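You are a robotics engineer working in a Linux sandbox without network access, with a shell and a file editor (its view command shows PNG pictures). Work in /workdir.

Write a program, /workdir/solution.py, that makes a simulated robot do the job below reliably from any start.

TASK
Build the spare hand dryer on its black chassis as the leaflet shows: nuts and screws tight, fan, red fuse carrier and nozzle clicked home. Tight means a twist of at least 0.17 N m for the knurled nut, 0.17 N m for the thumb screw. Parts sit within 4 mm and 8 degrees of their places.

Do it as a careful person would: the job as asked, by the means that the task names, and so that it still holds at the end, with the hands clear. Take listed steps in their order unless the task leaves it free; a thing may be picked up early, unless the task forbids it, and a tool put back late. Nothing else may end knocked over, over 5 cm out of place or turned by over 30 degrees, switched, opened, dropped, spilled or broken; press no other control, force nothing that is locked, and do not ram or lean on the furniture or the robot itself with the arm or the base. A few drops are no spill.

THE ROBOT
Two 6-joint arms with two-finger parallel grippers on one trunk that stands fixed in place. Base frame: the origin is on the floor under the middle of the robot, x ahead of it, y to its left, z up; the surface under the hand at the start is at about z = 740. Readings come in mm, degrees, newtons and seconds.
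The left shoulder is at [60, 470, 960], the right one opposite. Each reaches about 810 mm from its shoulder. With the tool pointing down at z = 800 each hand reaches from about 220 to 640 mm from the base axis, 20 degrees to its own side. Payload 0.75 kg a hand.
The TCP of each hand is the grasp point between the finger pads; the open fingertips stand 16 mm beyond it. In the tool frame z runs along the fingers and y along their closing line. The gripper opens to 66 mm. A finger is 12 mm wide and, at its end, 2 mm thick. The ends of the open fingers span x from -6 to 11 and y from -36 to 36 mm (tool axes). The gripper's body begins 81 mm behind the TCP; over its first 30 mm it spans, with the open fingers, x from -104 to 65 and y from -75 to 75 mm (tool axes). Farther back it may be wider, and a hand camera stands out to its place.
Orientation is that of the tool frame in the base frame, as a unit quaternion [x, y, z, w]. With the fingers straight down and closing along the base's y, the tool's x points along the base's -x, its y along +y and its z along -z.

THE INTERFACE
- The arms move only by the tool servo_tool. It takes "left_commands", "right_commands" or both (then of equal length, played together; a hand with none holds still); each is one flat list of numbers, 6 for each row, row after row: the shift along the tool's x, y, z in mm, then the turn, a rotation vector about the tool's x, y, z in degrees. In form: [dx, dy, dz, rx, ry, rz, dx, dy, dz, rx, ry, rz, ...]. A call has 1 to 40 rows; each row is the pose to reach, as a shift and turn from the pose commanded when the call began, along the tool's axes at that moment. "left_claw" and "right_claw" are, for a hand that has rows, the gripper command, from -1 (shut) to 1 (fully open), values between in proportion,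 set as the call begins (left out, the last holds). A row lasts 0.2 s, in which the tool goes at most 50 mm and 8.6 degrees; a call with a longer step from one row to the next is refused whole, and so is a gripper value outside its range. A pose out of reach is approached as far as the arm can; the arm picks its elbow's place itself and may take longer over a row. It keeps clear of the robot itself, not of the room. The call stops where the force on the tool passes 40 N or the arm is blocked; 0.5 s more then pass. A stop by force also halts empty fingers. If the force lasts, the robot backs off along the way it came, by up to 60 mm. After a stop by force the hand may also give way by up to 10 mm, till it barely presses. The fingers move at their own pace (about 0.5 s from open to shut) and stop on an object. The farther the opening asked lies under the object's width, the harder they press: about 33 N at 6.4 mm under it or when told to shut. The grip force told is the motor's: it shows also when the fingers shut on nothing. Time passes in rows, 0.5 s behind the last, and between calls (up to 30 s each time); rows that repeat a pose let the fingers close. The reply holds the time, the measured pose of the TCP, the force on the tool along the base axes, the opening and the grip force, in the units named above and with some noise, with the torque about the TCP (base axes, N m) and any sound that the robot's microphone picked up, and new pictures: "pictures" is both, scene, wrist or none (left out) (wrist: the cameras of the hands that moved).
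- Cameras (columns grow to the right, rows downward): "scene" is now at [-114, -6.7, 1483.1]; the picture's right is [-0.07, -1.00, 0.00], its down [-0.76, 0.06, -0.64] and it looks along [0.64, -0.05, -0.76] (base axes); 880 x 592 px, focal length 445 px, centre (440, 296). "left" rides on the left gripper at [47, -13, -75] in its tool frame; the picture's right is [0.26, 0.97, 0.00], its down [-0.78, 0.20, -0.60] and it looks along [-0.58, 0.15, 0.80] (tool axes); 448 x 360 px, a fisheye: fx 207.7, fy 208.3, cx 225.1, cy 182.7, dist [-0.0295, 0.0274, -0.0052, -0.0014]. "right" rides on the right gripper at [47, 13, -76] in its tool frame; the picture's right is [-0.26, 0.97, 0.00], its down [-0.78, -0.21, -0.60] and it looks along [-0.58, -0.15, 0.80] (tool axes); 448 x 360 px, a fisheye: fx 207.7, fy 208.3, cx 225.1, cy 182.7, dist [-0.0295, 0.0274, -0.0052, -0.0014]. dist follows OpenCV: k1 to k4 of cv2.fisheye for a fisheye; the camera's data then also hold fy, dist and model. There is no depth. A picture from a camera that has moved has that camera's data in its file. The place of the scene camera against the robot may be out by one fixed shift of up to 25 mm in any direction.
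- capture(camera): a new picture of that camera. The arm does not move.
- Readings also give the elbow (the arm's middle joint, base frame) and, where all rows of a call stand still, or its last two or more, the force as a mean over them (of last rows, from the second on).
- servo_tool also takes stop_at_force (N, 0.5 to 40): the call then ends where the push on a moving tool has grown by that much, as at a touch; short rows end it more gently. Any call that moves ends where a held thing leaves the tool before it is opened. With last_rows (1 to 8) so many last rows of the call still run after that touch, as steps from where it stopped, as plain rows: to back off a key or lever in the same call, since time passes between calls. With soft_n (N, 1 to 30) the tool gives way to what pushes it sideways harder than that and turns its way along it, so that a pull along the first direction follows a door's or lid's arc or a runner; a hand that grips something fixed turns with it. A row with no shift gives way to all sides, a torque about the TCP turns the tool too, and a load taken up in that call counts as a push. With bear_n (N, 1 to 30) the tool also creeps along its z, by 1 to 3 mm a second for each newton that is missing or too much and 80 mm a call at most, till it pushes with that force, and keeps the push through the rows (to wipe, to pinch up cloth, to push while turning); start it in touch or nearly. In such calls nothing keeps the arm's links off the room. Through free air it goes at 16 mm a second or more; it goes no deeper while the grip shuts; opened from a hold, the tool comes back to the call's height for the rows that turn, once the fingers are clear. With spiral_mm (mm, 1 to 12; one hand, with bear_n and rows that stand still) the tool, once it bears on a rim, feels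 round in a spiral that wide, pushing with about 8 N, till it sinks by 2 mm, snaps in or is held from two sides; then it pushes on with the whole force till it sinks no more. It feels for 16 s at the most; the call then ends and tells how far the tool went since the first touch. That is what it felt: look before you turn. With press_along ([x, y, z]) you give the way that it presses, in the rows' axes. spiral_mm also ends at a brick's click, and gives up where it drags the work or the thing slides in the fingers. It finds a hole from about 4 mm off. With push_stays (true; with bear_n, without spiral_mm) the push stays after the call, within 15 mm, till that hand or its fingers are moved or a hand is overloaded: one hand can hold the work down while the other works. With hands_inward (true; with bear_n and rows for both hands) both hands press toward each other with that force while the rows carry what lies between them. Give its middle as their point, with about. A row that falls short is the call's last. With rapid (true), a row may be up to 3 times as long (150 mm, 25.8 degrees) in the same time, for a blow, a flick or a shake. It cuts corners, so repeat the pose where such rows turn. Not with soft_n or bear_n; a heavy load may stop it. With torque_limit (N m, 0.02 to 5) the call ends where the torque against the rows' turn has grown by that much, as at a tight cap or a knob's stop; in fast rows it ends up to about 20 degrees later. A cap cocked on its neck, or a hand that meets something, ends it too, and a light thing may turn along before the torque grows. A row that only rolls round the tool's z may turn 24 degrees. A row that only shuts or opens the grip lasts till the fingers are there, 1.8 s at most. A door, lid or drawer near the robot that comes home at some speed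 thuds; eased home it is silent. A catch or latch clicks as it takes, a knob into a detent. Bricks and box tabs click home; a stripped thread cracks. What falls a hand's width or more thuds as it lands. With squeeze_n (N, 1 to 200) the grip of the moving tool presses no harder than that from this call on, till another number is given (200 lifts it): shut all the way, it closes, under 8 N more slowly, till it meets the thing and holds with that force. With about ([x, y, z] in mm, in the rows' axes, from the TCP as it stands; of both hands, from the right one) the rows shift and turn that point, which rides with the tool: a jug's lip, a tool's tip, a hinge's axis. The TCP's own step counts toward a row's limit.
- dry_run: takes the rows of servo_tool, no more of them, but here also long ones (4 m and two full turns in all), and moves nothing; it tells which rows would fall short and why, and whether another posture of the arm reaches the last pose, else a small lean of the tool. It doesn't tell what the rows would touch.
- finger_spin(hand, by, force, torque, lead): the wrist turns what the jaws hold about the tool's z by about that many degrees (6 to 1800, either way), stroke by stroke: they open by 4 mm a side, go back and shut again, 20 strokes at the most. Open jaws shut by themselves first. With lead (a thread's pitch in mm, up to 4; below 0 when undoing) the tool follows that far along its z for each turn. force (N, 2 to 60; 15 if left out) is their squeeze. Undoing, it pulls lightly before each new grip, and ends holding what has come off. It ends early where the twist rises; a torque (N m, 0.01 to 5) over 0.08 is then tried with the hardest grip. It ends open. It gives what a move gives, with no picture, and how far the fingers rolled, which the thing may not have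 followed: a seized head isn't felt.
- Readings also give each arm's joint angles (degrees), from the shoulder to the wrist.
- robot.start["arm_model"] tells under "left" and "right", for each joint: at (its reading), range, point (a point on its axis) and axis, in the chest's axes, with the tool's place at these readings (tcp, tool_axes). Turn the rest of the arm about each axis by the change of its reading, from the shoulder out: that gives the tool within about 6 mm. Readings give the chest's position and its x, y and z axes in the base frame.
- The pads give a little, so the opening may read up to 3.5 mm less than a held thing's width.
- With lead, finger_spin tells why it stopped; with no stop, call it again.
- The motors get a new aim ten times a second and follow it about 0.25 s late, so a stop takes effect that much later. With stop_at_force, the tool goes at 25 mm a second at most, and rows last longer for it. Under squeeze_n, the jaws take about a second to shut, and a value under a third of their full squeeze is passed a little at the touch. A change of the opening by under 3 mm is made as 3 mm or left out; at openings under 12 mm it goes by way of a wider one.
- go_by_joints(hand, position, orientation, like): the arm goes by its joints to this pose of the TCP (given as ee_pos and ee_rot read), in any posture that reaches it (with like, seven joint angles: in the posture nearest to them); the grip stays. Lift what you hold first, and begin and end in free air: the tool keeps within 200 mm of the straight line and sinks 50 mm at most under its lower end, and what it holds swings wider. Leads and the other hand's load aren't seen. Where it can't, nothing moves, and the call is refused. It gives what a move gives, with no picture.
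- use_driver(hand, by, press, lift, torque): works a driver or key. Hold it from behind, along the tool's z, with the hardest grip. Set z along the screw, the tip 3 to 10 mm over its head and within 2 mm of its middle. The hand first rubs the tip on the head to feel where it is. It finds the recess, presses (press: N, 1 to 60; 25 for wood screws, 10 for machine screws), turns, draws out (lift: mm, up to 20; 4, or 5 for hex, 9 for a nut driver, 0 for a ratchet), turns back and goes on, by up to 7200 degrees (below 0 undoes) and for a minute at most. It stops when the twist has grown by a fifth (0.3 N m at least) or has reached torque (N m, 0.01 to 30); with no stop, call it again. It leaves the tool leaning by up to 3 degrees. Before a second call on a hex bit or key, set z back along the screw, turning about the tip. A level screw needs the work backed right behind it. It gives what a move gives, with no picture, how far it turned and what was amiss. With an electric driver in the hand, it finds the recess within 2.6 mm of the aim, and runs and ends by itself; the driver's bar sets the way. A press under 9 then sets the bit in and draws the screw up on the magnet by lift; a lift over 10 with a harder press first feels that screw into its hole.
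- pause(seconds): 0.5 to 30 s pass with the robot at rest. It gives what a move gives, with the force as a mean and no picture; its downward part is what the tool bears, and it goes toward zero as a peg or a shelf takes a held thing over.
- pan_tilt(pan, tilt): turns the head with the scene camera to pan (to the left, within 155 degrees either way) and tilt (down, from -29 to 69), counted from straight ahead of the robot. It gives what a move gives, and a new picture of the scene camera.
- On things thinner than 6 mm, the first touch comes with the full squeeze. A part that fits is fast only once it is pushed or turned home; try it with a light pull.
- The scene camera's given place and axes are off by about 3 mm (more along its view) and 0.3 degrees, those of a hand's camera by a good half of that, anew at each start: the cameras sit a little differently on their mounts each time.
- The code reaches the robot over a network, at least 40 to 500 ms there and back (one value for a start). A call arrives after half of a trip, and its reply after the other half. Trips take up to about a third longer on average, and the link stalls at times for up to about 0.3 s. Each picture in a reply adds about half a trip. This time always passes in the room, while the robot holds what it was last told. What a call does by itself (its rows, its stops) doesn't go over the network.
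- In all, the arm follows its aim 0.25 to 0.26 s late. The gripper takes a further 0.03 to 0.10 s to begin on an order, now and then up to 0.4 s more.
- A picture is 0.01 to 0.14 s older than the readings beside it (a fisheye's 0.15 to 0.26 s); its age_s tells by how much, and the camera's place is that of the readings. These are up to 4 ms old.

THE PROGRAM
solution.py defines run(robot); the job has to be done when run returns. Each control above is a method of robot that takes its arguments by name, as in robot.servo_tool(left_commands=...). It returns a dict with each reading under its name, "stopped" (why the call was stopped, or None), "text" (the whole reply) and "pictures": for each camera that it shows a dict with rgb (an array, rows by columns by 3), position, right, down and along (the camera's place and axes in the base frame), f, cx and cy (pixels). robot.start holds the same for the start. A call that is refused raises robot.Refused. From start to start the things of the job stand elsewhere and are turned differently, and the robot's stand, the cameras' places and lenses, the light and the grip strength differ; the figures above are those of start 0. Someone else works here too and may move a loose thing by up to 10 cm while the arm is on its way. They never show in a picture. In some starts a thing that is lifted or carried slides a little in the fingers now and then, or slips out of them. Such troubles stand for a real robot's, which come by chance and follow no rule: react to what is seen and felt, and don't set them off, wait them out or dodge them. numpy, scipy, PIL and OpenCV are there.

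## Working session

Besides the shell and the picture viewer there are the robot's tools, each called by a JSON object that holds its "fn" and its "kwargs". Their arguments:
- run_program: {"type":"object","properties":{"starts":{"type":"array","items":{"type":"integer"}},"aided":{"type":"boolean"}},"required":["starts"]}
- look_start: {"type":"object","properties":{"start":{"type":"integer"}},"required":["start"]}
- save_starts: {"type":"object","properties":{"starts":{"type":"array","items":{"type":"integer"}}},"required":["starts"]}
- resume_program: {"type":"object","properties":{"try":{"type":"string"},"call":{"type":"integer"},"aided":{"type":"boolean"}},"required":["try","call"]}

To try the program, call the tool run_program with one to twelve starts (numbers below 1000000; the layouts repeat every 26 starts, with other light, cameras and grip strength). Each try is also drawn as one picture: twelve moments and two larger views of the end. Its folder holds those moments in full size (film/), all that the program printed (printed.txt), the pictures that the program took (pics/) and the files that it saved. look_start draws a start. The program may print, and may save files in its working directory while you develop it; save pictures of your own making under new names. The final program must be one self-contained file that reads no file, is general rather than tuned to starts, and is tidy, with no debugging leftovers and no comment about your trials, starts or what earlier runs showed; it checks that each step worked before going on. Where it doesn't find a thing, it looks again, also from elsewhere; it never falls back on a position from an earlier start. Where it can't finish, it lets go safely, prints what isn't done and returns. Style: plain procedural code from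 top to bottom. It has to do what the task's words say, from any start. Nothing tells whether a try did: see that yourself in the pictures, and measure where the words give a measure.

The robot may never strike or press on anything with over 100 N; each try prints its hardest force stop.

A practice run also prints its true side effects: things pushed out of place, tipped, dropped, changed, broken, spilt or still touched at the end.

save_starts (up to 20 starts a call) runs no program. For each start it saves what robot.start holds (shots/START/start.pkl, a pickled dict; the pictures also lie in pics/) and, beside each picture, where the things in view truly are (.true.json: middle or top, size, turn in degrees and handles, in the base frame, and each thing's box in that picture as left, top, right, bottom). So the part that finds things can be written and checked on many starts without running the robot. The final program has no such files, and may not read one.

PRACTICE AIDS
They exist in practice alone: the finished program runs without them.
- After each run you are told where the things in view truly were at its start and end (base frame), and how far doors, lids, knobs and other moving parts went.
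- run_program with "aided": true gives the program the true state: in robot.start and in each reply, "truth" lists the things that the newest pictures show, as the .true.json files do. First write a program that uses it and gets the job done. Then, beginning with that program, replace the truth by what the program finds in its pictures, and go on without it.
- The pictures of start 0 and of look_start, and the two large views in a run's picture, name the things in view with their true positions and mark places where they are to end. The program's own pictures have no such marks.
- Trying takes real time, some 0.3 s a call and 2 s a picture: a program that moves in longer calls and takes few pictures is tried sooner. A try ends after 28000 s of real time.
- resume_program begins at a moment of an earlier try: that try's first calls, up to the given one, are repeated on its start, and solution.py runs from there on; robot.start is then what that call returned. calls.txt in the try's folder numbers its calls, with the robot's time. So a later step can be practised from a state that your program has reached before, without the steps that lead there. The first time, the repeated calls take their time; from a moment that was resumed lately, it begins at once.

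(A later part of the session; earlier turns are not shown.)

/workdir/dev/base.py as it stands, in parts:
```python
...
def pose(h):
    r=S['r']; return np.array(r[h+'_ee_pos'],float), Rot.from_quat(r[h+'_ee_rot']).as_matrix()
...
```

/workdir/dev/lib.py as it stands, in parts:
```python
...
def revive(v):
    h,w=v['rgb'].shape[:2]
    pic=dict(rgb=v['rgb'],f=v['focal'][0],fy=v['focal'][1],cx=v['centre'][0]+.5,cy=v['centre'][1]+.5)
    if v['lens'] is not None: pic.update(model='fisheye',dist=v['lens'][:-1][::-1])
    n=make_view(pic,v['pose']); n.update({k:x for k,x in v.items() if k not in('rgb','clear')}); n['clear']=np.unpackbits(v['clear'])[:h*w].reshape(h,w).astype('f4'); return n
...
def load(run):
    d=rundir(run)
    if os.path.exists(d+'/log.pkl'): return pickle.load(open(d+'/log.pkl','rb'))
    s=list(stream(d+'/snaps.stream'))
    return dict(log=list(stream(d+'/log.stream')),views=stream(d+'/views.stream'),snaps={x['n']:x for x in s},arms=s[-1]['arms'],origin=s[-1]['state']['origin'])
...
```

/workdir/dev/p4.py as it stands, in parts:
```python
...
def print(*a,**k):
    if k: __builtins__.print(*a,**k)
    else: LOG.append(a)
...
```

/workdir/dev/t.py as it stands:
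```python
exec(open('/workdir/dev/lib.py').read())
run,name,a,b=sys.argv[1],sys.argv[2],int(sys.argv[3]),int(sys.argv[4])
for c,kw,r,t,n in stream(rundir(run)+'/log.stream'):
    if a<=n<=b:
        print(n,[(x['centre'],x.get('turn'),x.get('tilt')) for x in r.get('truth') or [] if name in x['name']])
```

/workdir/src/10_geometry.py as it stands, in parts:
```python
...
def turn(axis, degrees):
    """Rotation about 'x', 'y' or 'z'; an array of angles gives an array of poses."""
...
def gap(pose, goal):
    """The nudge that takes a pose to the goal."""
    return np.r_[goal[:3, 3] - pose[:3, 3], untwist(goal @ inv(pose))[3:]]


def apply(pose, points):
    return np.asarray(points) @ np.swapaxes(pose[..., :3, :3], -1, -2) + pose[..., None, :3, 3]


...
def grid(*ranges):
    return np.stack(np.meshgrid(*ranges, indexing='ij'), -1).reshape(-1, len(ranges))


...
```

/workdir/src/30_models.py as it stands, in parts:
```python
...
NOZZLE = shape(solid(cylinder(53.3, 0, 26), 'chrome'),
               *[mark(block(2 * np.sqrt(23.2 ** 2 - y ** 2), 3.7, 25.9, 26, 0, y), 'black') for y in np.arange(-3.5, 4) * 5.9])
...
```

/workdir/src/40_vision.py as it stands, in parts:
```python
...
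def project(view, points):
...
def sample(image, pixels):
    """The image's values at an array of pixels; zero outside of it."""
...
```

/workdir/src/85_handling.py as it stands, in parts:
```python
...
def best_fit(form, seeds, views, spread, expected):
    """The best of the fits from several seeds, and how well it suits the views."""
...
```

```bash
cd /workdir; cat src/40_vision.py; cat dev/w2.py; cat dev/lib.py
```

```text
# ---------------------------------------------------------------- fitting shapes to pictures

def project(view, points):
    local = (points - view['pose'][:3, 3]) @ view['pose'][:3, :3]
    if view['lens'] is None:
        scale = 1 / np.maximum(local[..., 2], 1)
    else:
        side = np.hypot(local[..., 0], local[..., 1]) + 1e-9
        angle = np.minimum(np.arctan2(side, local[..., 2]), 1.6)
        scale = angle * np.polyval(view['lens'], angle * angle) / side
    return local[..., :2] * scale[..., None] * view['focal'] + view['centre']


def project_with_slopes(view, points):
    """The pixels of points, and how far they move for a mm along x, y and z."""
    pixels = project(view, points + np.r_[np.zeros((1, 3)), 0.1 * np.eye(3)][:, None])
    return pixels[0], np.moveaxis(pixels[1:] - pixels[0], 0, -1) * 10


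def sample(image, pixels):
    """The image's values at an array of pixels; zero outside of it."""
    pixels = np.asarray(pixels, np.float32)
    if pixels.size == 0:
        return np.zeros(pixels.shape[:-1] + image.shape[2:], np.float32)
    values = cv2.remap(image, pixels.reshape(len(pixels), -1, 2), None, cv2.INTER_LINEAR)
    return values.reshape(pixels.shape[:-1] + image.shape[2:])


def camera_pose(picture):
    pose = shift(*picture['position'])
    pose[:3, :3] = Rotation.from_matrix(np.c_[picture['right'], picture['down'], picture['along']]).as_matrix()
    return pose


def make_view(picture, pose):
    """A picture with its camera's pose, its clear part and the directions of its edges."""
    rgb = np.asarray(picture['rgb'], np.float32)
    fisheye = picture.get('model') == 'fisheye'
    view = dict(rgb=rgb, pose=pose, lens=np.r_[picture['dist'][::-1], 1] if fisheye else None,
                focal=np.array([picture['f'], picture.get('fy', picture['f'])]),
                centre=np.array([picture['cx'], picture['cy']]) - 0.5,
                clear=np.zeros(rgb.shape[:2], np.float32), tone=rgb @ TONE, white=np.full(3, 150.0), hues={},
                blockers=[])
    view['clear'][3:-3, 3:-3] = 1
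    if fisheye:
        rows, columns = np.indices(rgb.shape[:2])
        view['clear'] *= np.hypot(columns - view['centre'][0], rows - view['centre'][1]) < 1.04 * picture['f']
    smooth = cv2.GaussianBlur(view['tone'], (0, 0), 0.9)
    dx, dy = cv2.Sobel(smooth, -1, 1, 0) / 8, cv2.Sobel(smooth, -1, 0, 1) / 8
    tensor = np.dstack([(dx * dx - dy * dy).sum(2), (2 * dx * dy).sum(2), (dx * dx + dy * dy).sum(2)])
    tensor = cv2.GaussianBlur(tensor, (0, 0), 0.8)
    view['grain'] = tensor[..., :2] / (tensor[..., 2] + (1.5 + 0.02 * smooth[..., 0]) ** 2)[..., None]
    return view


def blank_out(view, form, pose, margin=3):
    """Takes the pixels that a shape covers out of the view's clear part."""
    for corners in form['solids']:
        lines = corners[:, None, None] + (corners - corners[:, None])[:, ::len(corners) // 12 + 1, None] * [[0], [0.2], [0.5]]
        outline = cv2.convexHull(np.clip(project(view, apply(pose, lines.reshape(-1, 3))), -999, 1999).round().astype(np.int32))
        cv2.fillConvexPoly(view['clear'], outline, 0)
        cv2.polylines(view['clear'], [outline], True, 0, 2 * margin)


def placed_hulls(form, pose):
    return [planes @ inv(pose) for planes in form['hulls']]


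def seen_edges(form, pose, view, stride=1):
    """The shape's edge points that the camera can see. For each: its place, pixel, slopes, the
    direction across the edge, its length in pixels and which side must be lighter (0: either)."""
    eye = apply(inv(pose), view['pose'][:3, 3])[0]
    edges, printed, dark = form['edges'][::stride], form['printed'][::stride], form['dark'][::stride]
    facing = (edges[:, 2:] * unit(eye - edges[:, :1])).sum(-1).T
    front1, front2 = facing > 0
    sharp = (edges[:, 2] * edges[:, 3]).sum(1) < 0.85
    chosen = np.nonzero(np.where(printed, facing[0] > 0.25, np.where(sharp, front1 | front2, front1 != front2)))[0]
    if len(form['hulls']) > 1:
        chosen = chosen[~hidden(edges[chosen, 0], eye, form['hulls'])]
    chosen = chosen[~hidden(apply(pose, edges[chosen, 0]), view['pose'][:3, 3], view['blockers'])]
    points, along, face1, face2 = np.moveaxis(edges[chosen] @ pose[:3, :3].T, 1, 0)
    points = points + pose[:3, 3]
    pixels, slopes = project_with_slopes(view, points)
    along = np.einsum('nij,nj->ni', slopes, along)
    across = unit(along[:, ::-1] * (1, -1))
    lighter = np.where((front1 & front2)[chosen, None], (face1 - face2) * np.sign(face1 - face2)[:, 2:], face1 + face2)
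    lighter = np.where(printed[chosen, None], face2, lighter)
    sign = np.sign(np.einsum('ni,nij,nj->n', across, slopes, lighter)) * dark[chosen]
    return points, pixels, slopes, across, norm(along, axis=1) * stride, sign


def edge_offsets(view, pixels, across, sign, radius):
    """How far across from each pixel the picture has an edge, and how sure that is."""
    steps = np.arange(-radius - 1, radius + 1.1, 0.5)
    line = pixels[:, None] + across[:, None] * steps[:, None]
    along = across[:, None, ::-1] * (1, -1)
    profile = sum(sample(view['tone'], line + along * side) for side in (-1.3, 0, 1.3)) / 3
    change = profile[:, 2:] - profile[:, :-2]
    strength = norm(change, axis=2) * (change[..., 0] * sign[:, None] >= 0)
    before, here, after = strength[:, :-2], strength[:, 1:-1], strength[:, 2:]
    contrast = here / (profile[:, 2:-2, 0] + 30) * ((here >= before) & (here > after))
    best = np.arange(len(pixels)), (np.minimum(contrast, 0.16) * np.exp(-(steps[2:-2] / radius) ** 2)).argmax(1)
    bend = np.minimum(before[best] - 2 * here[best] + after[best], -1e-6)
    offsets = steps[2:-2][best[1]] + np.clip(0.25 * (before[best] - after[best]) / bend, -0.3, 0.3)
    found = pixels + across * offsets[:, None]
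    aligned = (sample(view['grain'], found) * doubled(across)).sum(1)
    return offsets, np.clip(contrast[best] / 0.03 - 0.6, 0, 1) * np.clip(aligned * 4, 0, 1)


def doubled(directions):
    return np.c_[directions[:, 0] ** 2 - directions[:, 1] ** 2, 2 * directions[:, 0] * directions[:, 1]]


def fit(form, pose, views, spread, radii=(5, 4, 3, 2, 2), expected=None):
    """Moves a shape's edges onto those of the pictures, as far as the spread (the standard
    deviations or the covariance of a nudge) around the expected pose allows. Returns the pose,
    the information that the pictures gave, and the matched and the visible edge length in pixels."""
    expected = pose if expected is None else expected
    prior = inv(np.diag(np.square(spread)) if np.ndim(spread) == 1 else spread)
    for radius in radii:
        rows = []
        for view in views:
            points, pixels, slopes, across, length, sign = seen_edges(form, pose, view)
            offsets, sure = edge_offsets(view, pixels, across, sign, radius)
            pull = np.einsum('ni,nij->nj', across, slopes)
            spin = np.radians(np.cross(points - pose[:3, 3], pull))
            rows.append(np.c_[pull, spin, offsets, sure, length * (sample(view['clear'], pixels) > 0.99)])
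        rows = np.vstack(rows)
        jacobian, (offsets, sure, length) = rows[:, :6], rows[:, 6:].T
        step = np.zeros(6)
        for scale in np.maximum(np.array([1, 0.5, 0.25, 0.2]) * radius, 0.5):
            weight = sure * np.minimum(length, 6) / 3 / (1 + ((offsets - jacobian @ step) / scale) ** 2) ** 2
            weight /= 1 + weight.sum() / (60 * len(views))
            information = jacobian.T @ (jacobian * weight[:, None])
            step = np.linalg.solve(information + prior, jacobian.T @ (weight * offsets) + prior @ gap(pose, expected))
        pose = nudge(pose, step)
    matched = (length * sure * np.exp(-((offsets - jacobian @ step) / 1.1) ** 2)).sum()
    return pose, information, matched, length.sum()


def balance(view, blockers):
    """Takes the colour of the lit grey board as the view's white."""
    points = grid(np.arange(-200, 131, 10), np.arange(-385, 386, 10), [0])
    pixels = project(view, points[~hidden(points, view['pose'][:3, 3], blockers)])
    colours = sample(view['rgb'], pixels[sample(view['clear'], pixels) > 0.99])
    if len(colours) > 20:
        level = np.percentile(colours.sum(1), [45, 85])
        view['white'] = np.median(colours[(colours.sum(1) >= level[0]) & (colours.sum(1) <= level[1])], 0)
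    view['hues'] = {}


def colour_features(view):
    """Per pixel: lightness against the board, hue and saturation."""
    red, green, blue = np.moveaxis(cv2.GaussianBlur(view['rgb'], (0, 0), 0.7) / view['white'].astype(np.float32), 2, 0)
    light = (red + green + blue) / 3 + 0.05
    redness, yellowness = (red - green) / light, ((red + green) / 2 - blue) / light
    hue = (np.degrees(np.arctan2(yellowness, redness)) + 160) % 360 - 160
    return np.dstack([np.log(light), hue, np.hypot(redness, yellowness)])


def likeness(view, colour):
    """Per pixel: how much it speaks for (above zero) or against a colour, or for a busy pattern.
    Glare speaks against none."""
    if colour not in view['hues']:
        if 'features' not in view['hues']:
            view['hues']['features'] = colour_features(view)
        if colour == 'busy':
            likely = 2 * norm(view['grain'], axis=2) - 1
        else:
            worth, middle, reach = COLOURS[colour]
            distance = np.square(np.square((view['hues']['features'] - np.float32(middle)) / np.float32(reach)))
            likely = worth * (2 / (1 + distance @ np.ones(3, np.float32)) - 1)
            if colour != 'white':
                likely = np.maximum(likely, worth * np.clip(view['hues']['features'][..., 0] * 8 - 1.8, -1, 0))
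        view['hues'][colour] = (likely * view['clear']).astype(np.float32)
    return view['hues'][colour]


def colour_scores(form, pose, view, shifts, stride=1):
    """How well the colours of a shape's skin agree with the view, for each shift of the shape."""
    eye = apply(inv(pose), view['pose'][:3, 3])[0]
    skin = form['skin'][::stride]
    rays = eye - skin[:, 0]
    area = form['area'][::stride] * stride * (rays * skin[:, 1]).sum(1) / norm(rays, axis=1) ** 3 * view['focal'][0] ** 2
    chosen = np.nonzero(area > 0)[0]
    if len(form['hulls']) > 1:
        chosen = chosen[~hidden(skin[chosen, 0], eye, form['hulls'])]
    chosen = chosen[~hidden(apply(pose, skin[chosen, 0]), view['pose'][:3, 3], view['blockers'])]
    pixels, slopes = project_with_slopes(view, apply(pose, skin[chosen, 0]))
    pixels = pixels[:, None] + shifts @ np.swapaxes(slopes, 1, 2)
    colours, area = form['colour'][::stride][chosen], area[chosen]
    scores = np.zeros(len(shifts))
    for colour in set(colours) & set(COLOURS):
        scores += area[colours == colour] @ sample(likeness(view, colour), pixels[colours == colour])
    return scores


def suits(form, pose, views, shifts=np.zeros((1, 3))):
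    """How well a shape's edges and colours suit the views, for each shift, and how many pixels of edge show."""
    scores, shown = np.zeros(len(shifts)), 0.0
    edge_stride, skin_stride = len(form['edges']) // 500 * 2 + 1, len(form['skin']) // 250 + 1
    for view in views:
        _, pixels, slopes, across, length, _ = seen_edges(form, pose, view, edge_stride)
        shown += length @ sample(view['clear'], pixels)
        pixels = pixels[:, None] + shifts @ np.swapaxes(slopes, 1, 2)
        aligned = np.einsum('nkc,nc->nk', sample(view['grain'], pixels), doubled(across))
        scores += length @ ((aligned - 0.3) * sample(view['clear'], pixels))
        scores += COLOUR_WEIGHT * colour_scores(form, pose, view, shifts, skin_stride if len(shifts) > 1 else 1)
    return scores, shown


def slide(form, poses, views, reach, step):
    """Slides each pose over the table by up to reach to where it best suits the views.
    Returns the poses so found, the best first."""
    shifts = grid(*[np.arange(-reach, reach + 0.01, step)] * 2, [0])
    scores = np.array([suits(form, pose, views, shifts)[0] for pose in poses])
    return [shift(*shifts[scores[k].argmax()]) @ poses[k] for k in np.argsort(-scores.max(1))]
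exec(open('/workdir/dev/lib.py').read())
run=sys.argv[1]; calls=eval(sys.argv[2]); names=sys.argv[3].split(',') if len(sys.argv)>3 else []; z=float(sys.argv[4]) if len(sys.argv)>4 else 1.15
vs=[v for v in stream(rundir(run)+'/views.stream') if not calls or v['call'] in calls]; ims=[]
if not calls: print([(v['call'],v['tag']) for v in vs]); sys.exit()
for v in vs:
    v=raw(v); v['blockers']=[]; items=[(KINDS[n]['form'],p) for n,p in v['parts'] if p is not None and (n in names or 'all' in names)]
    if v['tag']=='scene': im=cv2.resize(draw(v,items,1.5,gamma=.8),(515,414),interpolation=cv2.INTER_AREA) if len(vs)>1 else draw(v,items,1.6,gamma=.8)
    else: im=draw(v,items,z,gamma=.8) if z<1.3 else draw(v,items,z,apply(v['tool'],PAD+(0,0,8))[0],(515,414),.8)
    cv2.putText(im,'%d %s'%(v['call'],v['tag']),(3,14),0,.5,(255,255,0)); ims.append(im)
out(tile(ims,min(3,len(ims))))
import glob,pickle,json,time,sys,os
for _f in sorted(glob.glob('/workdir/src/*.py')): exec(compile(open(_f).read(),_f,'exec'))
np.set_printoptions(precision=2, suppress=True, linewidth=170)
def tile(ims,n):
    ims=list(ims)
    while len(ims)%n: ims.append(ims[0]*0)
    return np.vstack([np.hstack(ims[i:i+n]) for i in range(0,len(ims),n)])
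def out(im,name='m'): cv2.imwrite(f'/workdir/pics/{name}.png',np.ascontiguousarray(np.clip(im,0,255).astype('u1')[...,::-1]))
def draw(view,items,z=2,centre=None,size=None,gamma=1,mask=False):
    im=255*(view['rgb']/255)**gamma
    if mask: im=im*(0.6+0.4*view['clear'][...,None])+(1-view['clear'][...,None])*np.array([0,0,60])
    o=np.zeros(2)
    if centre is not None:
        o=np.round(project(view,np.array(centre,float))-np.array(size)/z/2); w,h=size
    else: h,w=int(im.shape[0]*z),int(im.shape[1]*z)
    M=np.array([[z,0,-o[0]*z+(z-1)/2],[0,z,-o[1]*z+(z-1)/2]],float)
    im=np.clip(cv2.warpAffine(im.astype('f4'),M,(w,h),flags=cv2.INTER_CUBIC),0,255).astype('u1').copy()
    for k,(form,pose) in enumerate(items):
        U=seen_edges(form,pose,view)[1]
        for u in (U-o)*z+(z-1)/2:
            if abs(u).max()<1e4: cv2.circle(im,(int(round(u[0])),int(round(u[1]))),0 if z<3 else 1,[(255,0,0),(0,255,0),(0,255,255),(255,0,255)][k%4],-1)
    return im
def ortho(view,z,x0,x1,y0,y1,res):
    P=grid(np.arange(x1,x0,-res),np.arange(y1,y0,-res),[z]).reshape(len(np.arange(x1,x0,-res)),-1,3)
    return sample(view['rgb'],project(view,P))
def readtool(r,h):
    T=shift(*r[h+'_ee_pos']); T[:3,:3]=Rotation.from_quat(r[h+'_ee_rot']).as_matrix(); return T
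def bundle(make,par,groups,sig=2.0,rounds=(5,4,3,2,2,2),fixed=(),quiet=False):
    """groups: dict(views,pose,spread,arg,blockers). make(par,arg)->form"""
    keys=[k for k in par if k not in fixed]; par=dict(par); p0=dict(par)
    for g in groups: g.setdefault('exp',g['pose'])
    for R in rounds:
        cache={}
        A=np.eye(len(keys))/sig**2; b=np.array([p0[k]-par[k] for k in keys])/sig**2; ms=[]
        for g in groups:
            a=g.get('arg')
            if a not in cache:
                f=make(par,a); ds=[]
                for k in keys:
                    f2=make({**par,k:par[k]+1e-4},a)
                    ds.append((f2['edges'][:,0]-f['edges'][:,0])/1e-4 if f2['edges'].shape==f['edges'].shape and abs(f2['edges'][:,0]-f['edges'][:,0]).max()<1e-3 else 0*f['edges'][:,0])
                from scipy.spatial import cKDTree
                cache[a]=f,np.array(ds),cKDTree(f['edges'][:,0])
            f,ds,tree=cache[a]; bl=g.get('blockers',())
            g['pose'],_,m,t=fit(f,g['pose'],g['views'],g['spread'],(R,R,max(2,R-1)),g['exp']); T=g['pose']; g['m']=m/max(t,1); ms.append(g['m'])
            rows=[]
            for v in g['views']:
                P,U,J,N,ln,sg=seen_edges(f,T,v); off,sure=edge_offsets(v,U,N,sg,R)
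                i=tree.query(apply(inv(T),P))[1]; pull=np.einsum('ni,nij->nj',N,J)
                w=sure*np.minimum(ln,6)/3*(sample(v['clear'],U)>.99)/(1+(off/max(.6,R/3))**2)**2
                rows.append(np.c_[np.einsum('knj,nj->nk',ds[:,i],pull@T[:3,:3]),pull,np.radians(np.cross(P-T[:3,3],pull)),off]*np.sqrt(w)[:,None])
            r=np.vstack(rows); H=r.T@r; n=len(keys); pr=np.diag(1/np.square(g['spread']))
            H[n:-1,n:-1]+=pr; H[n:-1,-1]+=pr@gap(T,g['exp'])
            Q=H[:n,n:-1]@inv(H[n:-1,n:-1]); A+=H[:n,:n]-Q@H[n:-1,:n]; b+=H[:n,-1]-Q@H[n:-1,-1]
        d=np.linalg.solve(A,b); par.update({k:par[k]+x for k,x in zip(keys,d)})
    if not quiet: print({k:round(float(par[k]),2) for k in keys},'match',np.round(np.percentile(ms,[10,50,90]),2))
    return par
def revive(v):
    h,w=v['rgb'].shape[:2]
    pic=dict(rgb=v['rgb'],f=v['focal'][0],fy=v['focal'][1],cx=v['centre'][0]+.5,cy=v['centre'][1]+.5)
    if v['lens'] is not None: pic.update(model='fisheye',dist=v['lens'][:-1][::-1])
    n=make_view(pic,v['pose']); n.update({k:x for k,x in v.items() if k not in('rgb','clear')}); n['clear']=np.unpackbits(v['clear'])[:h*w].reshape(h,w).astype('f4'); return n
def stream(path):
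    with open(path, 'rb') as f:
        while True:
            try: yield pickle.load(f)
            except EOFError: return
def rundir(run): return '/workdir/runs/'+run if os.path.exists('/workdir/runs/'+run) else glob.glob(f'/workdir/runs/{run}*')[0]
def load(run):
    d=rundir(run)
    if os.path.exists(d+'/log.pkl'): return pickle.load(open(d+'/log.pkl','rb'))
    s=list(stream(d+'/snaps.stream'))
    return dict(log=list(stream(d+'/log.stream')),views=stream(d+'/views.stream'),snaps={x['n']:x for x in s},arms=s[-1]['arms'],origin=s[-1]['state']['origin'])
def recall(L,n):
    c=L['snaps'][n]
    PARTS[:] = [dict(p, kind=KINDS[p['kind']], flaws=KINDS[p['kind']]['flaws'].copy()) for p in c['parts']]
    ARMS.update({k: dict(a, held=None if a['held'] is None else PARTS[a['held']]) for k, a in c['arms'].items()})
    STATE.update(c['state']); STATE['reading']=[e[2] for e in L['log'] if e[4]<=n and 'left_ee_pos' in e[2]][-1]
def raw(v): return dict(v,rgb=v['rgb'].astype('f4'))
def restore_ck(name):
    c = pickle.load(open('/workdir/ck/%s.pkl' % name, 'rb'))
    PARTS[:] = [dict(p, kind=KINDS[p['kind']]) for p in c['parts']]
    ARMS.update({n: dict(a, held=None if a['held'] is None else PARTS[a['held']]) for n, a in c['arms'].items()})
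    STATE.update(c['state'])
    if not named('chassis'): PARTS.insert(0, dict(kind=KINDS['chassis'], pose=EYE, home=True))
def named(n): return [p for p in PARTS if p['kind']['name'] == n]
```

```bash
cd /workdir; ls runs/038_start27 runs/041_start104; for s in 27 84 97 29 42 45; do echo == $s; grep -n -i -B14 "@ nozzle" runs/038_start$s/printed.txt | cut -c1-170 | tail -24; done; python dev/w2.py 038_start27 "[]" | tr ')' '\n' | tail -16 | tr '\n' ' '
```

```text
runs/038_start27:
calls.txt
film
film.png
log.stream
pics
printed.txt
snaps.stream
solution.py
views.stream

runs/041_start104:
calls.txt
debug.txt
film
film.png
log.stream
pics
printed.txt
snaps.stream
solution.py
views.stream
== 27
333- 776    sight cover [-1.12 -1.18  0.1  -0.01 -0.02 -0.07] 0.91 632
334- 779    land [-0.36 -1.03 -3.75  0.16 -0.12  0.01] 4.9
335- 781    lowered [ 0.25 -0.45  2.19 -0.06  0.08  0.03] [-1.2 -0.8  9.3]
336- 786    sight cover [ 0.09 -0.17 -0.05  0.01  0.    0.01] 0.95 595
337- 788    sight cover [-0.62  0.18  0.25  0.27 -0.03 -0.01] 0.83 789
338- 788    seat [ 0.34 -0.72  7.09  0.19  0.87  8.7 ] 0.61 1.8 8.7
339- 790    sight cover [-0.5  -0.33 -0.67  0.06  0.   -0.13] 0.86 453
340- 790    seat [ 0.83 -0.77  7.49 -0.53 -0.54 -5.94] 0.39 2.2 6.0
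341- 796    press 5 [-0.01  0.95 -1.66] [ 0.1 -1.  10. ]
342- 797    press 10 [-0.41  0.31 -2.45] [ 2.9  3.  13.9]
343- 798    press 15 [-0.95 -0.04 -3.23] [ 3.4  3.7 20. ]
344- 799 HEARD snap
345- 799    press 20 [-1.54 -0.39 -6.59] [ 0.9  1.6 19.2]
346- 800    press 25 [-1.44 -0.19 -6.9 ] [-0.3  0.4 23.9]
347: 802 @ nozzle clock 2028 real 3320 cpu 158 rss 254
== 84
== 97
== 29
== 42
== 45
, (701, 'carry_over' , (714, 'carry_over' , (726, 'carry_over' , (738, 'scene' , (741, 'pick' , (750, 'pick' , (753, 'carry_over' , (761, 'scene' , (764, 'pick' , (773, 'pick' , (776, 'carry_over' , (786, 'check_seat' , (788, 'check_seat' , (790, 'check_seat' , (792, 'click' ] 
```

```bash
cd /workdir; sed -n 322,333p runs/038_start27/printed.txt | cut -c1-200; python dev/w2.py 038_start27 "[764,773,776,786,788,792]" nozzle 3; python dev/t.py 038_start27 nozzle 760 802
```

```text
 753    hold [ 0.09 -0.   -0.    0.02 -0.24 -0.05] 1.41 22.4 [ 0.4 -0.  -0.6  0.3 -0.2 -0.3] 1.4
 753    sight cover [-1.3   0.33  1.28  0.13 -0.41 -0.24] 0.71 751
 754    land [-0.84 -1.35 -3.9   0.29  0.06 -0.1 ] 7.7
 756    thread 0.0 0.1 -17.8
 759 @ thumb screw clock 1936 real 3111 cpu 155 rss 254
 759 Done: thumb screw.
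 761   plan 1 right True 0.0
 764    seen [ 0.47  0.91  0.   -0.04 -0.    0.17] 0.9
 770    at [-0.22  1.18  1.47  0.03  0.16 -0.09]
 773    hold [-1.11 -0.21 -0.63 -0.2  -1.18 -0.46] 0.78 52.9 [-0.7 -0.  -1.4 -0.4 -0.5 -0.3] 0.83
 776    hold [ 0.63  0.03  0.1   0.04  0.71 -0.08] 0.36 52.3 [ 0.7  0.2  0.5  0.4  1.  -1.4] 0.47
 776    sight cover [-1.12 -1.18  0.1  -0.01 -0.02 -0.07] 0.91 632
760 [([312.0, -450.0, 762.0], None, 0)]
761 [([312.0, -450.0, 762.0], None, 0)]
762 [([312.0, -450.0, 762.0], None, 0)]
763 [([312.0, -450.0, 762.0], None, 0)]
764 [([312.0, -450.0, 762.0], None, 0)]
765 [([312.0, -450.0, 762.0], None, 0)]
766 [([312.0, -450.0, 762.0], None, 0)]
767 [([312.0, -450.0, 762.0], None, 0)]
768 [([312.0, -450.0, 762.0], None, 0)]
769 [([312.0, -450.0, 762.0], None, 0)]
770 [([312.0, -450.0, 762.0], None, 0)]
771 [([314.0, -449.0, 763.0], None, 1)]
772 [([311.0, -449.0, 780.0], None, 0)]
773 [([312.0, -450.0, 780.0], None, 0)]
774 [([431.0, -118.0, 880.0], None, 2)]
775 [([435.0, -119.0, 878.0], None, 2)]
776 [([435.0, -119.0, 878.0], None, 2)]
777 [([436.0, -116.0, 882.0], None, 0)]
778 [([434.0, -117.0, 880.0], None, 0)]
779 [([434.0, -119.0, 867.0], None, 0)]
780 [([434.0, -119.0, 866.0], None, 1)]
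781 [([434.0, -118.0, 863.0], None, 1)]
782 [([434.0, -118.0, 863.0], None, 1)]
783 [([434.0, -119.0, 863.0], None, 1)]
784 [([434.0, -119.0, 863.0], None, 1)]
785 [([434.0, -119.0, 863.0], None, 1)]
786 [([434.0, -119.0, 863.0], None, 1)]
787 [([434.0, -119.0, 863.0], None, 1)]
788 [([434.0, -119.0, 863.0], None, 1)]
789 [([434.0, -119.0, 863.0], None, 1)]
790 [([434.0, -119.0, 863.0], None, 1)]
791 [([434.0, -119.0, 863.0], None, 1)]
792 [([434.0, -119.0, 863.0], None, 1)]
793 [([434.0, -119.0, 863.0], None, 1)]
794 [([434.0, -119.0, 863.0], None, 1)]
795 [([434.0, -118.0, 863.0], None, 3)]
796 [([434.0, -118.0, 862.0], None, 4)]
797 [([434.0, -118.0, 861.0], None, 2)]
798 [([433.0, -118.0, 861.0], None, 0)]
799 [([433.0, -119.0, 857.0], None, 1)]
800 [([433.0, -119.0, 857.0], None, 0)]
801 [([433.0, -119.0, 857.0], None, 1)]
802 [([433.0, -119.0, 857.0], None, 1)]
```

View /workdir/pics/m.png

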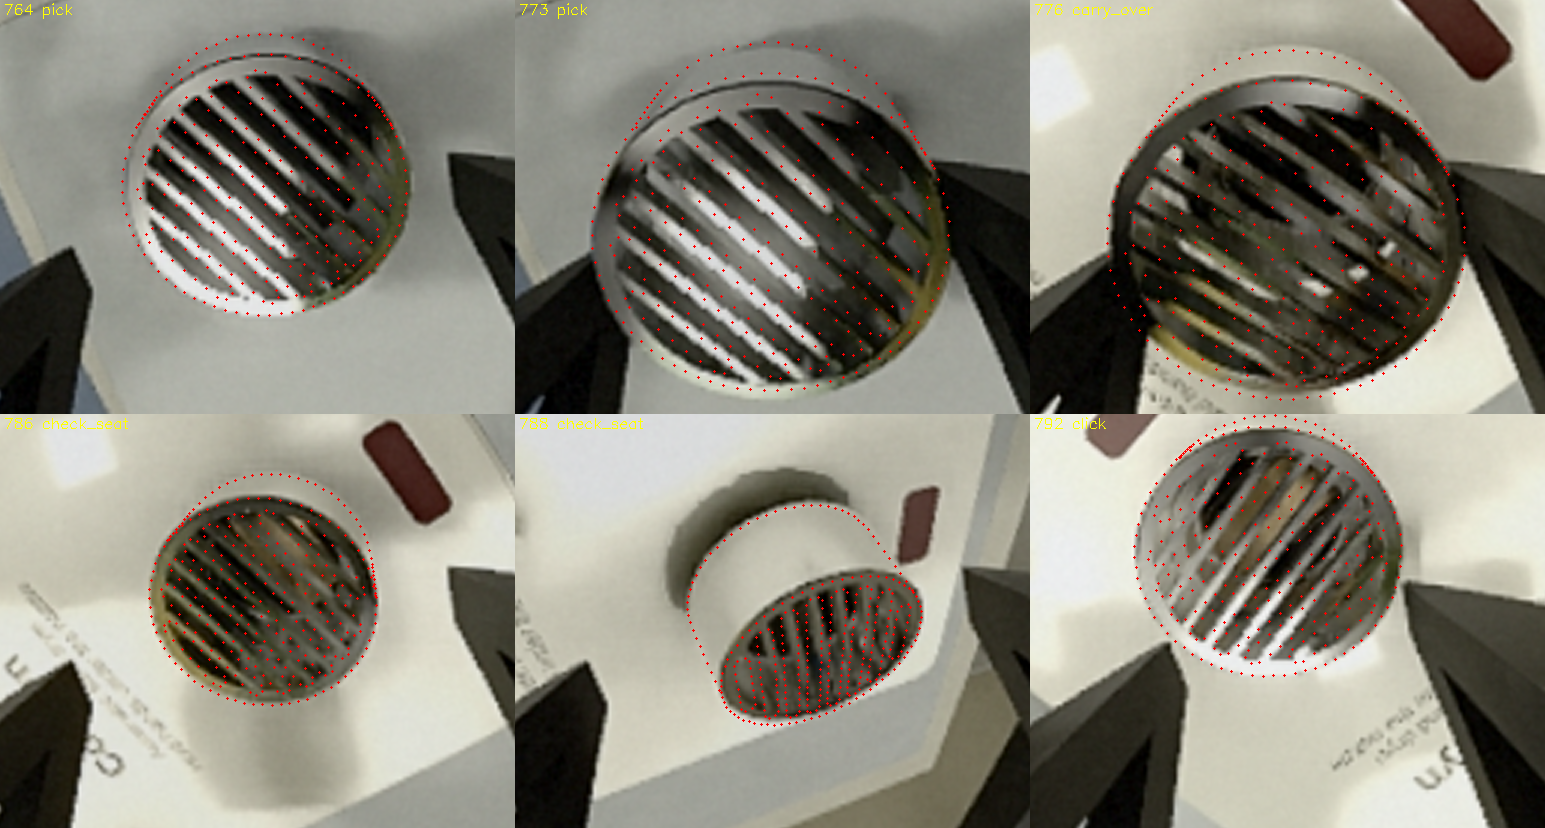

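```bash
cd /workdir; cat > dev/n1.py <<'E'
exec(open('/workdir/dev/lib.py').read())
L=load('038_start27')
vs={v['call']:v for v in L['views'] if v['call'] in (764,773,776,786,788,790,792)}
def slots(view,pose):
    angles=np.arange(-30,30.1,1); pts=grid(np.arange(-14,14.1,1),np.arange(-16,16.1,.5),[26])
    val=sample(view['tone'],project(view,apply(pose@turn('z',angles),pts)))[...,0].reshape(len(angles),29,-1).mean(1)
    s=np.diff(val).var(1); return angles[s.argmax()], round(s.max()/np.median(s),1)
for c,v in vs.items():
    v=revive(v); p=[q for n,q in v['parts'] if n=='nozzle'][0]
    t=time.time(); r=[]
    for a in (-12,-8,-4,0,4,8,12):
        q,qu=best_fit(NOZZLE,[p@turn('z',a)],[v],[2,2,2,2,2,8],None); r.append('%5.1f/%.2f'%(gap(p,q)[5],qu))
    print(c,slots(v,p),' '.join(r),round(time.time()-t,2))
E
python dev/n1.py
```

```text
764 (np.float64(0.0), np.float32(25.5))  -0.3/0.91  -0.1/0.92   0.3/0.92   0.3/0.92   0.4/0.92   0.5/0.92  11.1/0.50 0.07
773 (np.float64(0.0), np.float32(17.9)) -10.8/0.29   0.2/0.82   0.2/0.82   0.3/0.82   0.4/0.82   0.5/0.82   9.1/0.38 0.08
776 (np.float64(7.0), np.float32(4.8)) -14.2/0.33  -4.3/0.39  -0.7/0.37   2.1/0.49   2.4/0.49   3.9/0.44  13.2/0.52 0.07
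786 (np.float64(8.0), np.float32(7.0))  -9.5/0.35  -9.2/0.36  -8.4/0.36   8.6/0.61   8.7/0.61   8.8/0.60   9.0/0.60 0.07
788 (np.float64(10.0), np.float32(3.7))  -9.0/0.31  -7.1/0.34  -6.8/0.34   8.1/0.60   8.4/0.60   8.5/0.60   8.7/0.60 0.08
790 (np.float64(9.0), np.float32(7.8))  -9.8/0.47  -6.3/0.47  -6.1/0.46   8.8/0.71   9.0/0.71   9.3/0.71   9.4/0.72 0.07
792 (np.float64(14.0), np.float32(19.0))  -7.8/0.23  -3.6/0.36  -2.8/0.36  -2.2/0.36   4.5/0.32  14.5/0.70  14.6/0.70 0.07
```

```bash
cd /workdir; cat runs/038_start*/printed.txt | grep " seat \[" | awk '{print $(NF-2), $(NF-1), $NF}' | sort -k3 -n | awk '{printf "%s|", $0}' | fold -w 200; echo; cat dev/sub.py; cat dev/build.sh
```

```text
1.46 0.2 0.2|0.65 1.9 0.3|0.72 0.7 0.3|0.72 0.7 0.3|0.8 2.5 0.3|0.84 0.6 0.3|1.05 0.7 0.3|1.28 0.4 0.3|1.62 1.5 0.3|1.78 1.3 0.3|0.76 1.3 0.4|0.87 0.3 0.4|1.0 0.4 0.5|1.08 1.8 0.5|0.68 0.8 0.6|0.93 0.
8 0.6|0.96 0.5 0.6|1.03 1.5 0.6|1.17 1.6 0.6|1.46 1.0 0.6|1.68 0.7 0.6|1.73 0.5 0.6|1.94 0.3 0.6|1.7 1.0 0.7|1.99 1.1 0.7|1.05 0.5 0.8|1.38 1.4 0.8|0.96 0.6 0.9|1.23 0.6 0.9|0.93 0.4 1.1|1.28 0.9 1.1|
1.47 0.8 1.1|0.86 1.6 1.3|0.95 0.9 1.3|1.4 1.1 1.3|0.71 0.7 1.4|0.78 1.0 1.4|0.83 1.1 1.5|0.79 0.9 1.6|1.03 0.5 1.6|0.85 0.9 1.8|1.27 0.5 1.8|0.89 0.9 2.4|0.76 0.6 2.5|1.29 0.9 2.9|0.75 0.5 3.1|0.74 0
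.9 3.4|0.83 4.8 4.2|0.87 4.8 4.2|0.84 4.6 4.5|0.71 5.1 5.6|0.67 5.4 5.7|0.7 5.5 5.7|0.71 5.2 5.7|0.71 5.5 5.7|0.62 5.4 5.8|0.63 5.3 5.8|0.58 5.5 5.9|0.6 5.6 5.9|0.61 5.8 5.9|0.61 6.4 5.9|0.68 5.2 5.9|
0.71 5.4 5.9|0.39 2.2 6.0|0.55 5.8 6.0|0.56 5.3 6.0|0.56 5.6 6.0|0.58 5.7 6.0|0.6 5.5 6.0|0.6 5.7 6.0|0.7 5.3 6.0|0.6 5.7 6.1|0.63 5.4 6.1|0.63 6.2 6.1|0.64 5.4 6.1|0.61 1.8 8.7|
def sub(f,a,b,n=1):
    f='/workdir/'+f; s=open(f).read(); assert a in s,(f,a); open(f,'w').write(s.replace(a,b) if n==0 else s.replace(a,b,n))
def between(f,a,b,new):
    f='/workdir/'+f; s=open(f).read(); i=s.index(a); j=s.index(b,i+1) if b else len(s); open(f,'w').write(s[:i]+new+s[j:])
#!/bin/bash
cd /workdir; cat src/*.py dev/harness.py "$@" > solution.py; python3 -c "import ast;ast.parse(open('solution.py').read())"
```

```bash
cd /workdir; for s in 26 27 29 30 34 36 42 45 60 71 84 97; do echo == $s; grep -n -E "Trouble|HEARD|STOPPED|FAILED" runs/038_start$s/printed.txt | grep -v "HEARD snap" | cut -c1-130 | head -7; done
```

```text
== 26
111: 345 Trouble: the chassis does not show.
116: 367 STOPPED stopped in row 4 (right hand): the force on the tool passed its limit at 40 N (the readings are from after the st
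117: 367 Trouble: the right arm was stopped in row 4 (right hand): the force on the tool passed its limit at 40 N (the readings ar
127: 391 Trouble: the chassis does not show.
137: 423 Trouble: the chassis does not show.
138: 423 FAILED giving up on the fan wheel
139: 425 STOPPED stopped in row 6 (right hand): the force on the tool passed its limit at 40 N (the readings are from after the st
== 27
24: 141 STOPPED stopped in row 10 (right hand): the force on the tool passed its limit at 56 N (the readings are from after the st
25: 141 Trouble: the right arm was stopped in row 10 (right hand): the force on the tool passed its limit at 56 N (the readings ar
271: 656 Trouble: the thumb screw does not go into its place.
== 29
28: 195 Trouble: the motor mount is not in the fingers.
46: 243 Trouble: the motor mount is not in the fingers.
56: 289 Trouble: the robot refused: row 8 steps farther than a row can; nothing moved.
57: 290 HEARD thud
58: 291 Trouble: the robot refused: row 8 steps farther than a row can; nothing moved.
59: 291 FAILED giving up on the motor mount
62: 292 Trouble: the robot refused: row 9 steps farther than a row can; nothing moved.
== 30
196: 503 Trouble: no hand can bring the cover to its place.
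200: 508 Trouble: no hand can bring the cover to its place.
204: 514 Trouble: no hand can bring the cover to its place.
208: 520 Trouble: no hand can bring the cover to its place.
209: 520 FAILED giving up on the cover
== 34
82: 275 Trouble: the knurled nut is not where it was.
112: 376 Trouble: the fan wheel is not where it was.
184: 612 Trouble: the fuse carrier is not in the fingers.
234: 754 Trouble: the sensor board is not in the fingers.
235: 755 STOPPED stopped in row 4 (left hand): the held thing left the tool; the commanded pose is now the measured one
236: 755 Trouble: the left arm was stopped in row 4 (left hand): the held thing left the tool; the commanded pose is now the measu
263: 821 STOPPED stopped in row 3 (right hand): the force on the tool passed its limit at 45 N (the readings are from after the st
== 36
86: 287 Trouble: the chassis does not show.
87: 293 HEARD thud
91: 302 STOPPED stopped in row 12 (left hand): the force on the tool passed its limit at 40 N (the readings are from after the sto
92: 302 Trouble: the left arm was stopped in row 12 (left hand): the force on the tool passed its limit at 40 N (the readings are 
98: 315 Trouble: no hand can bring the knurled nut to its place.
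105: 333 HEARD thud
109: 340 STOPPED stopped in row 8 (right hand): the force on the tool passed its limit at 50 N (the readings are from after the st
== 42
14: 113 STOPPED stopped in row 16 (right hand): the force on the tool passed its limit at 41 N (the readings are from after the st
15: 113 Trouble: the right arm was stopped in row 16 (right hand): the force on the tool passed its limit at 41 N (the readings ar
== 45
33: 158 Trouble: no hand can bring the motor mount to its place.
37: 163 Trouble: no hand can bring the motor mount to its place.
41: 169 Trouble: no hand can bring the motor mount to its place.
45: 175 Trouble: no hand can bring the motor mount to its place.
46: 175 FAILED giving up on the motor mount
76: 238 Trouble: the motor does not sit in its place.
102: 300 Trouble: the motor does not sit in its place.
== 60
22: 135 Trouble: the robot refused: row 1 steps farther than a row can; nothing moved. Not done: motor mount, motor mount, motor, 
23: 135 Trouble: the robot refused: row 1 steps farther than a row can; nothing moved.
24: 135 Trouble: the robot refused: row 1 steps farther than a row can; nothing moved.
25: 135 Trouble: the robot refused: row 1 steps farther than a row can; nothing moved.
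== 71
40: 204 Trouble: no hand can bring the motor mount to its place.
44: 209 Trouble: no hand can bring the motor mount to its place.
48: 215 Trouble: no hand can bring the motor mount to its place.
52: 221 Trouble: no hand can bring the motor mount to its place.
53: 221 FAILED giving up on the motor mount
77: 270 Trouble: the motor does not sit in its place.
106: 337 Trouble: the motor does not sit in its place.
== 84
26: 182 Trouble: the robot refused: row 1 steps farther than a row can; nothing moved. Not done: cover, thumb screw, thumb screw, 
27: 183 Trouble: the robot refused: row 1 steps farther than a row can; nothing moved.
28: 183 Trouble: the robot refused: row 1 steps farther than a row can; nothing moved.
29: 183 Trouble: the robot refused: row 1 steps farther than a row can; nothing moved.
== 97
20: 133 Trouble: no hand can bring the cover to its place.
24: 138 Trouble: no hand can bring the cover to its place.
28: 144 Trouble: no hand can bring the cover to its place.
32: 150 Trouble: no hand can bring the cover to its place.
33: 150 FAILED giving up on the cover
```

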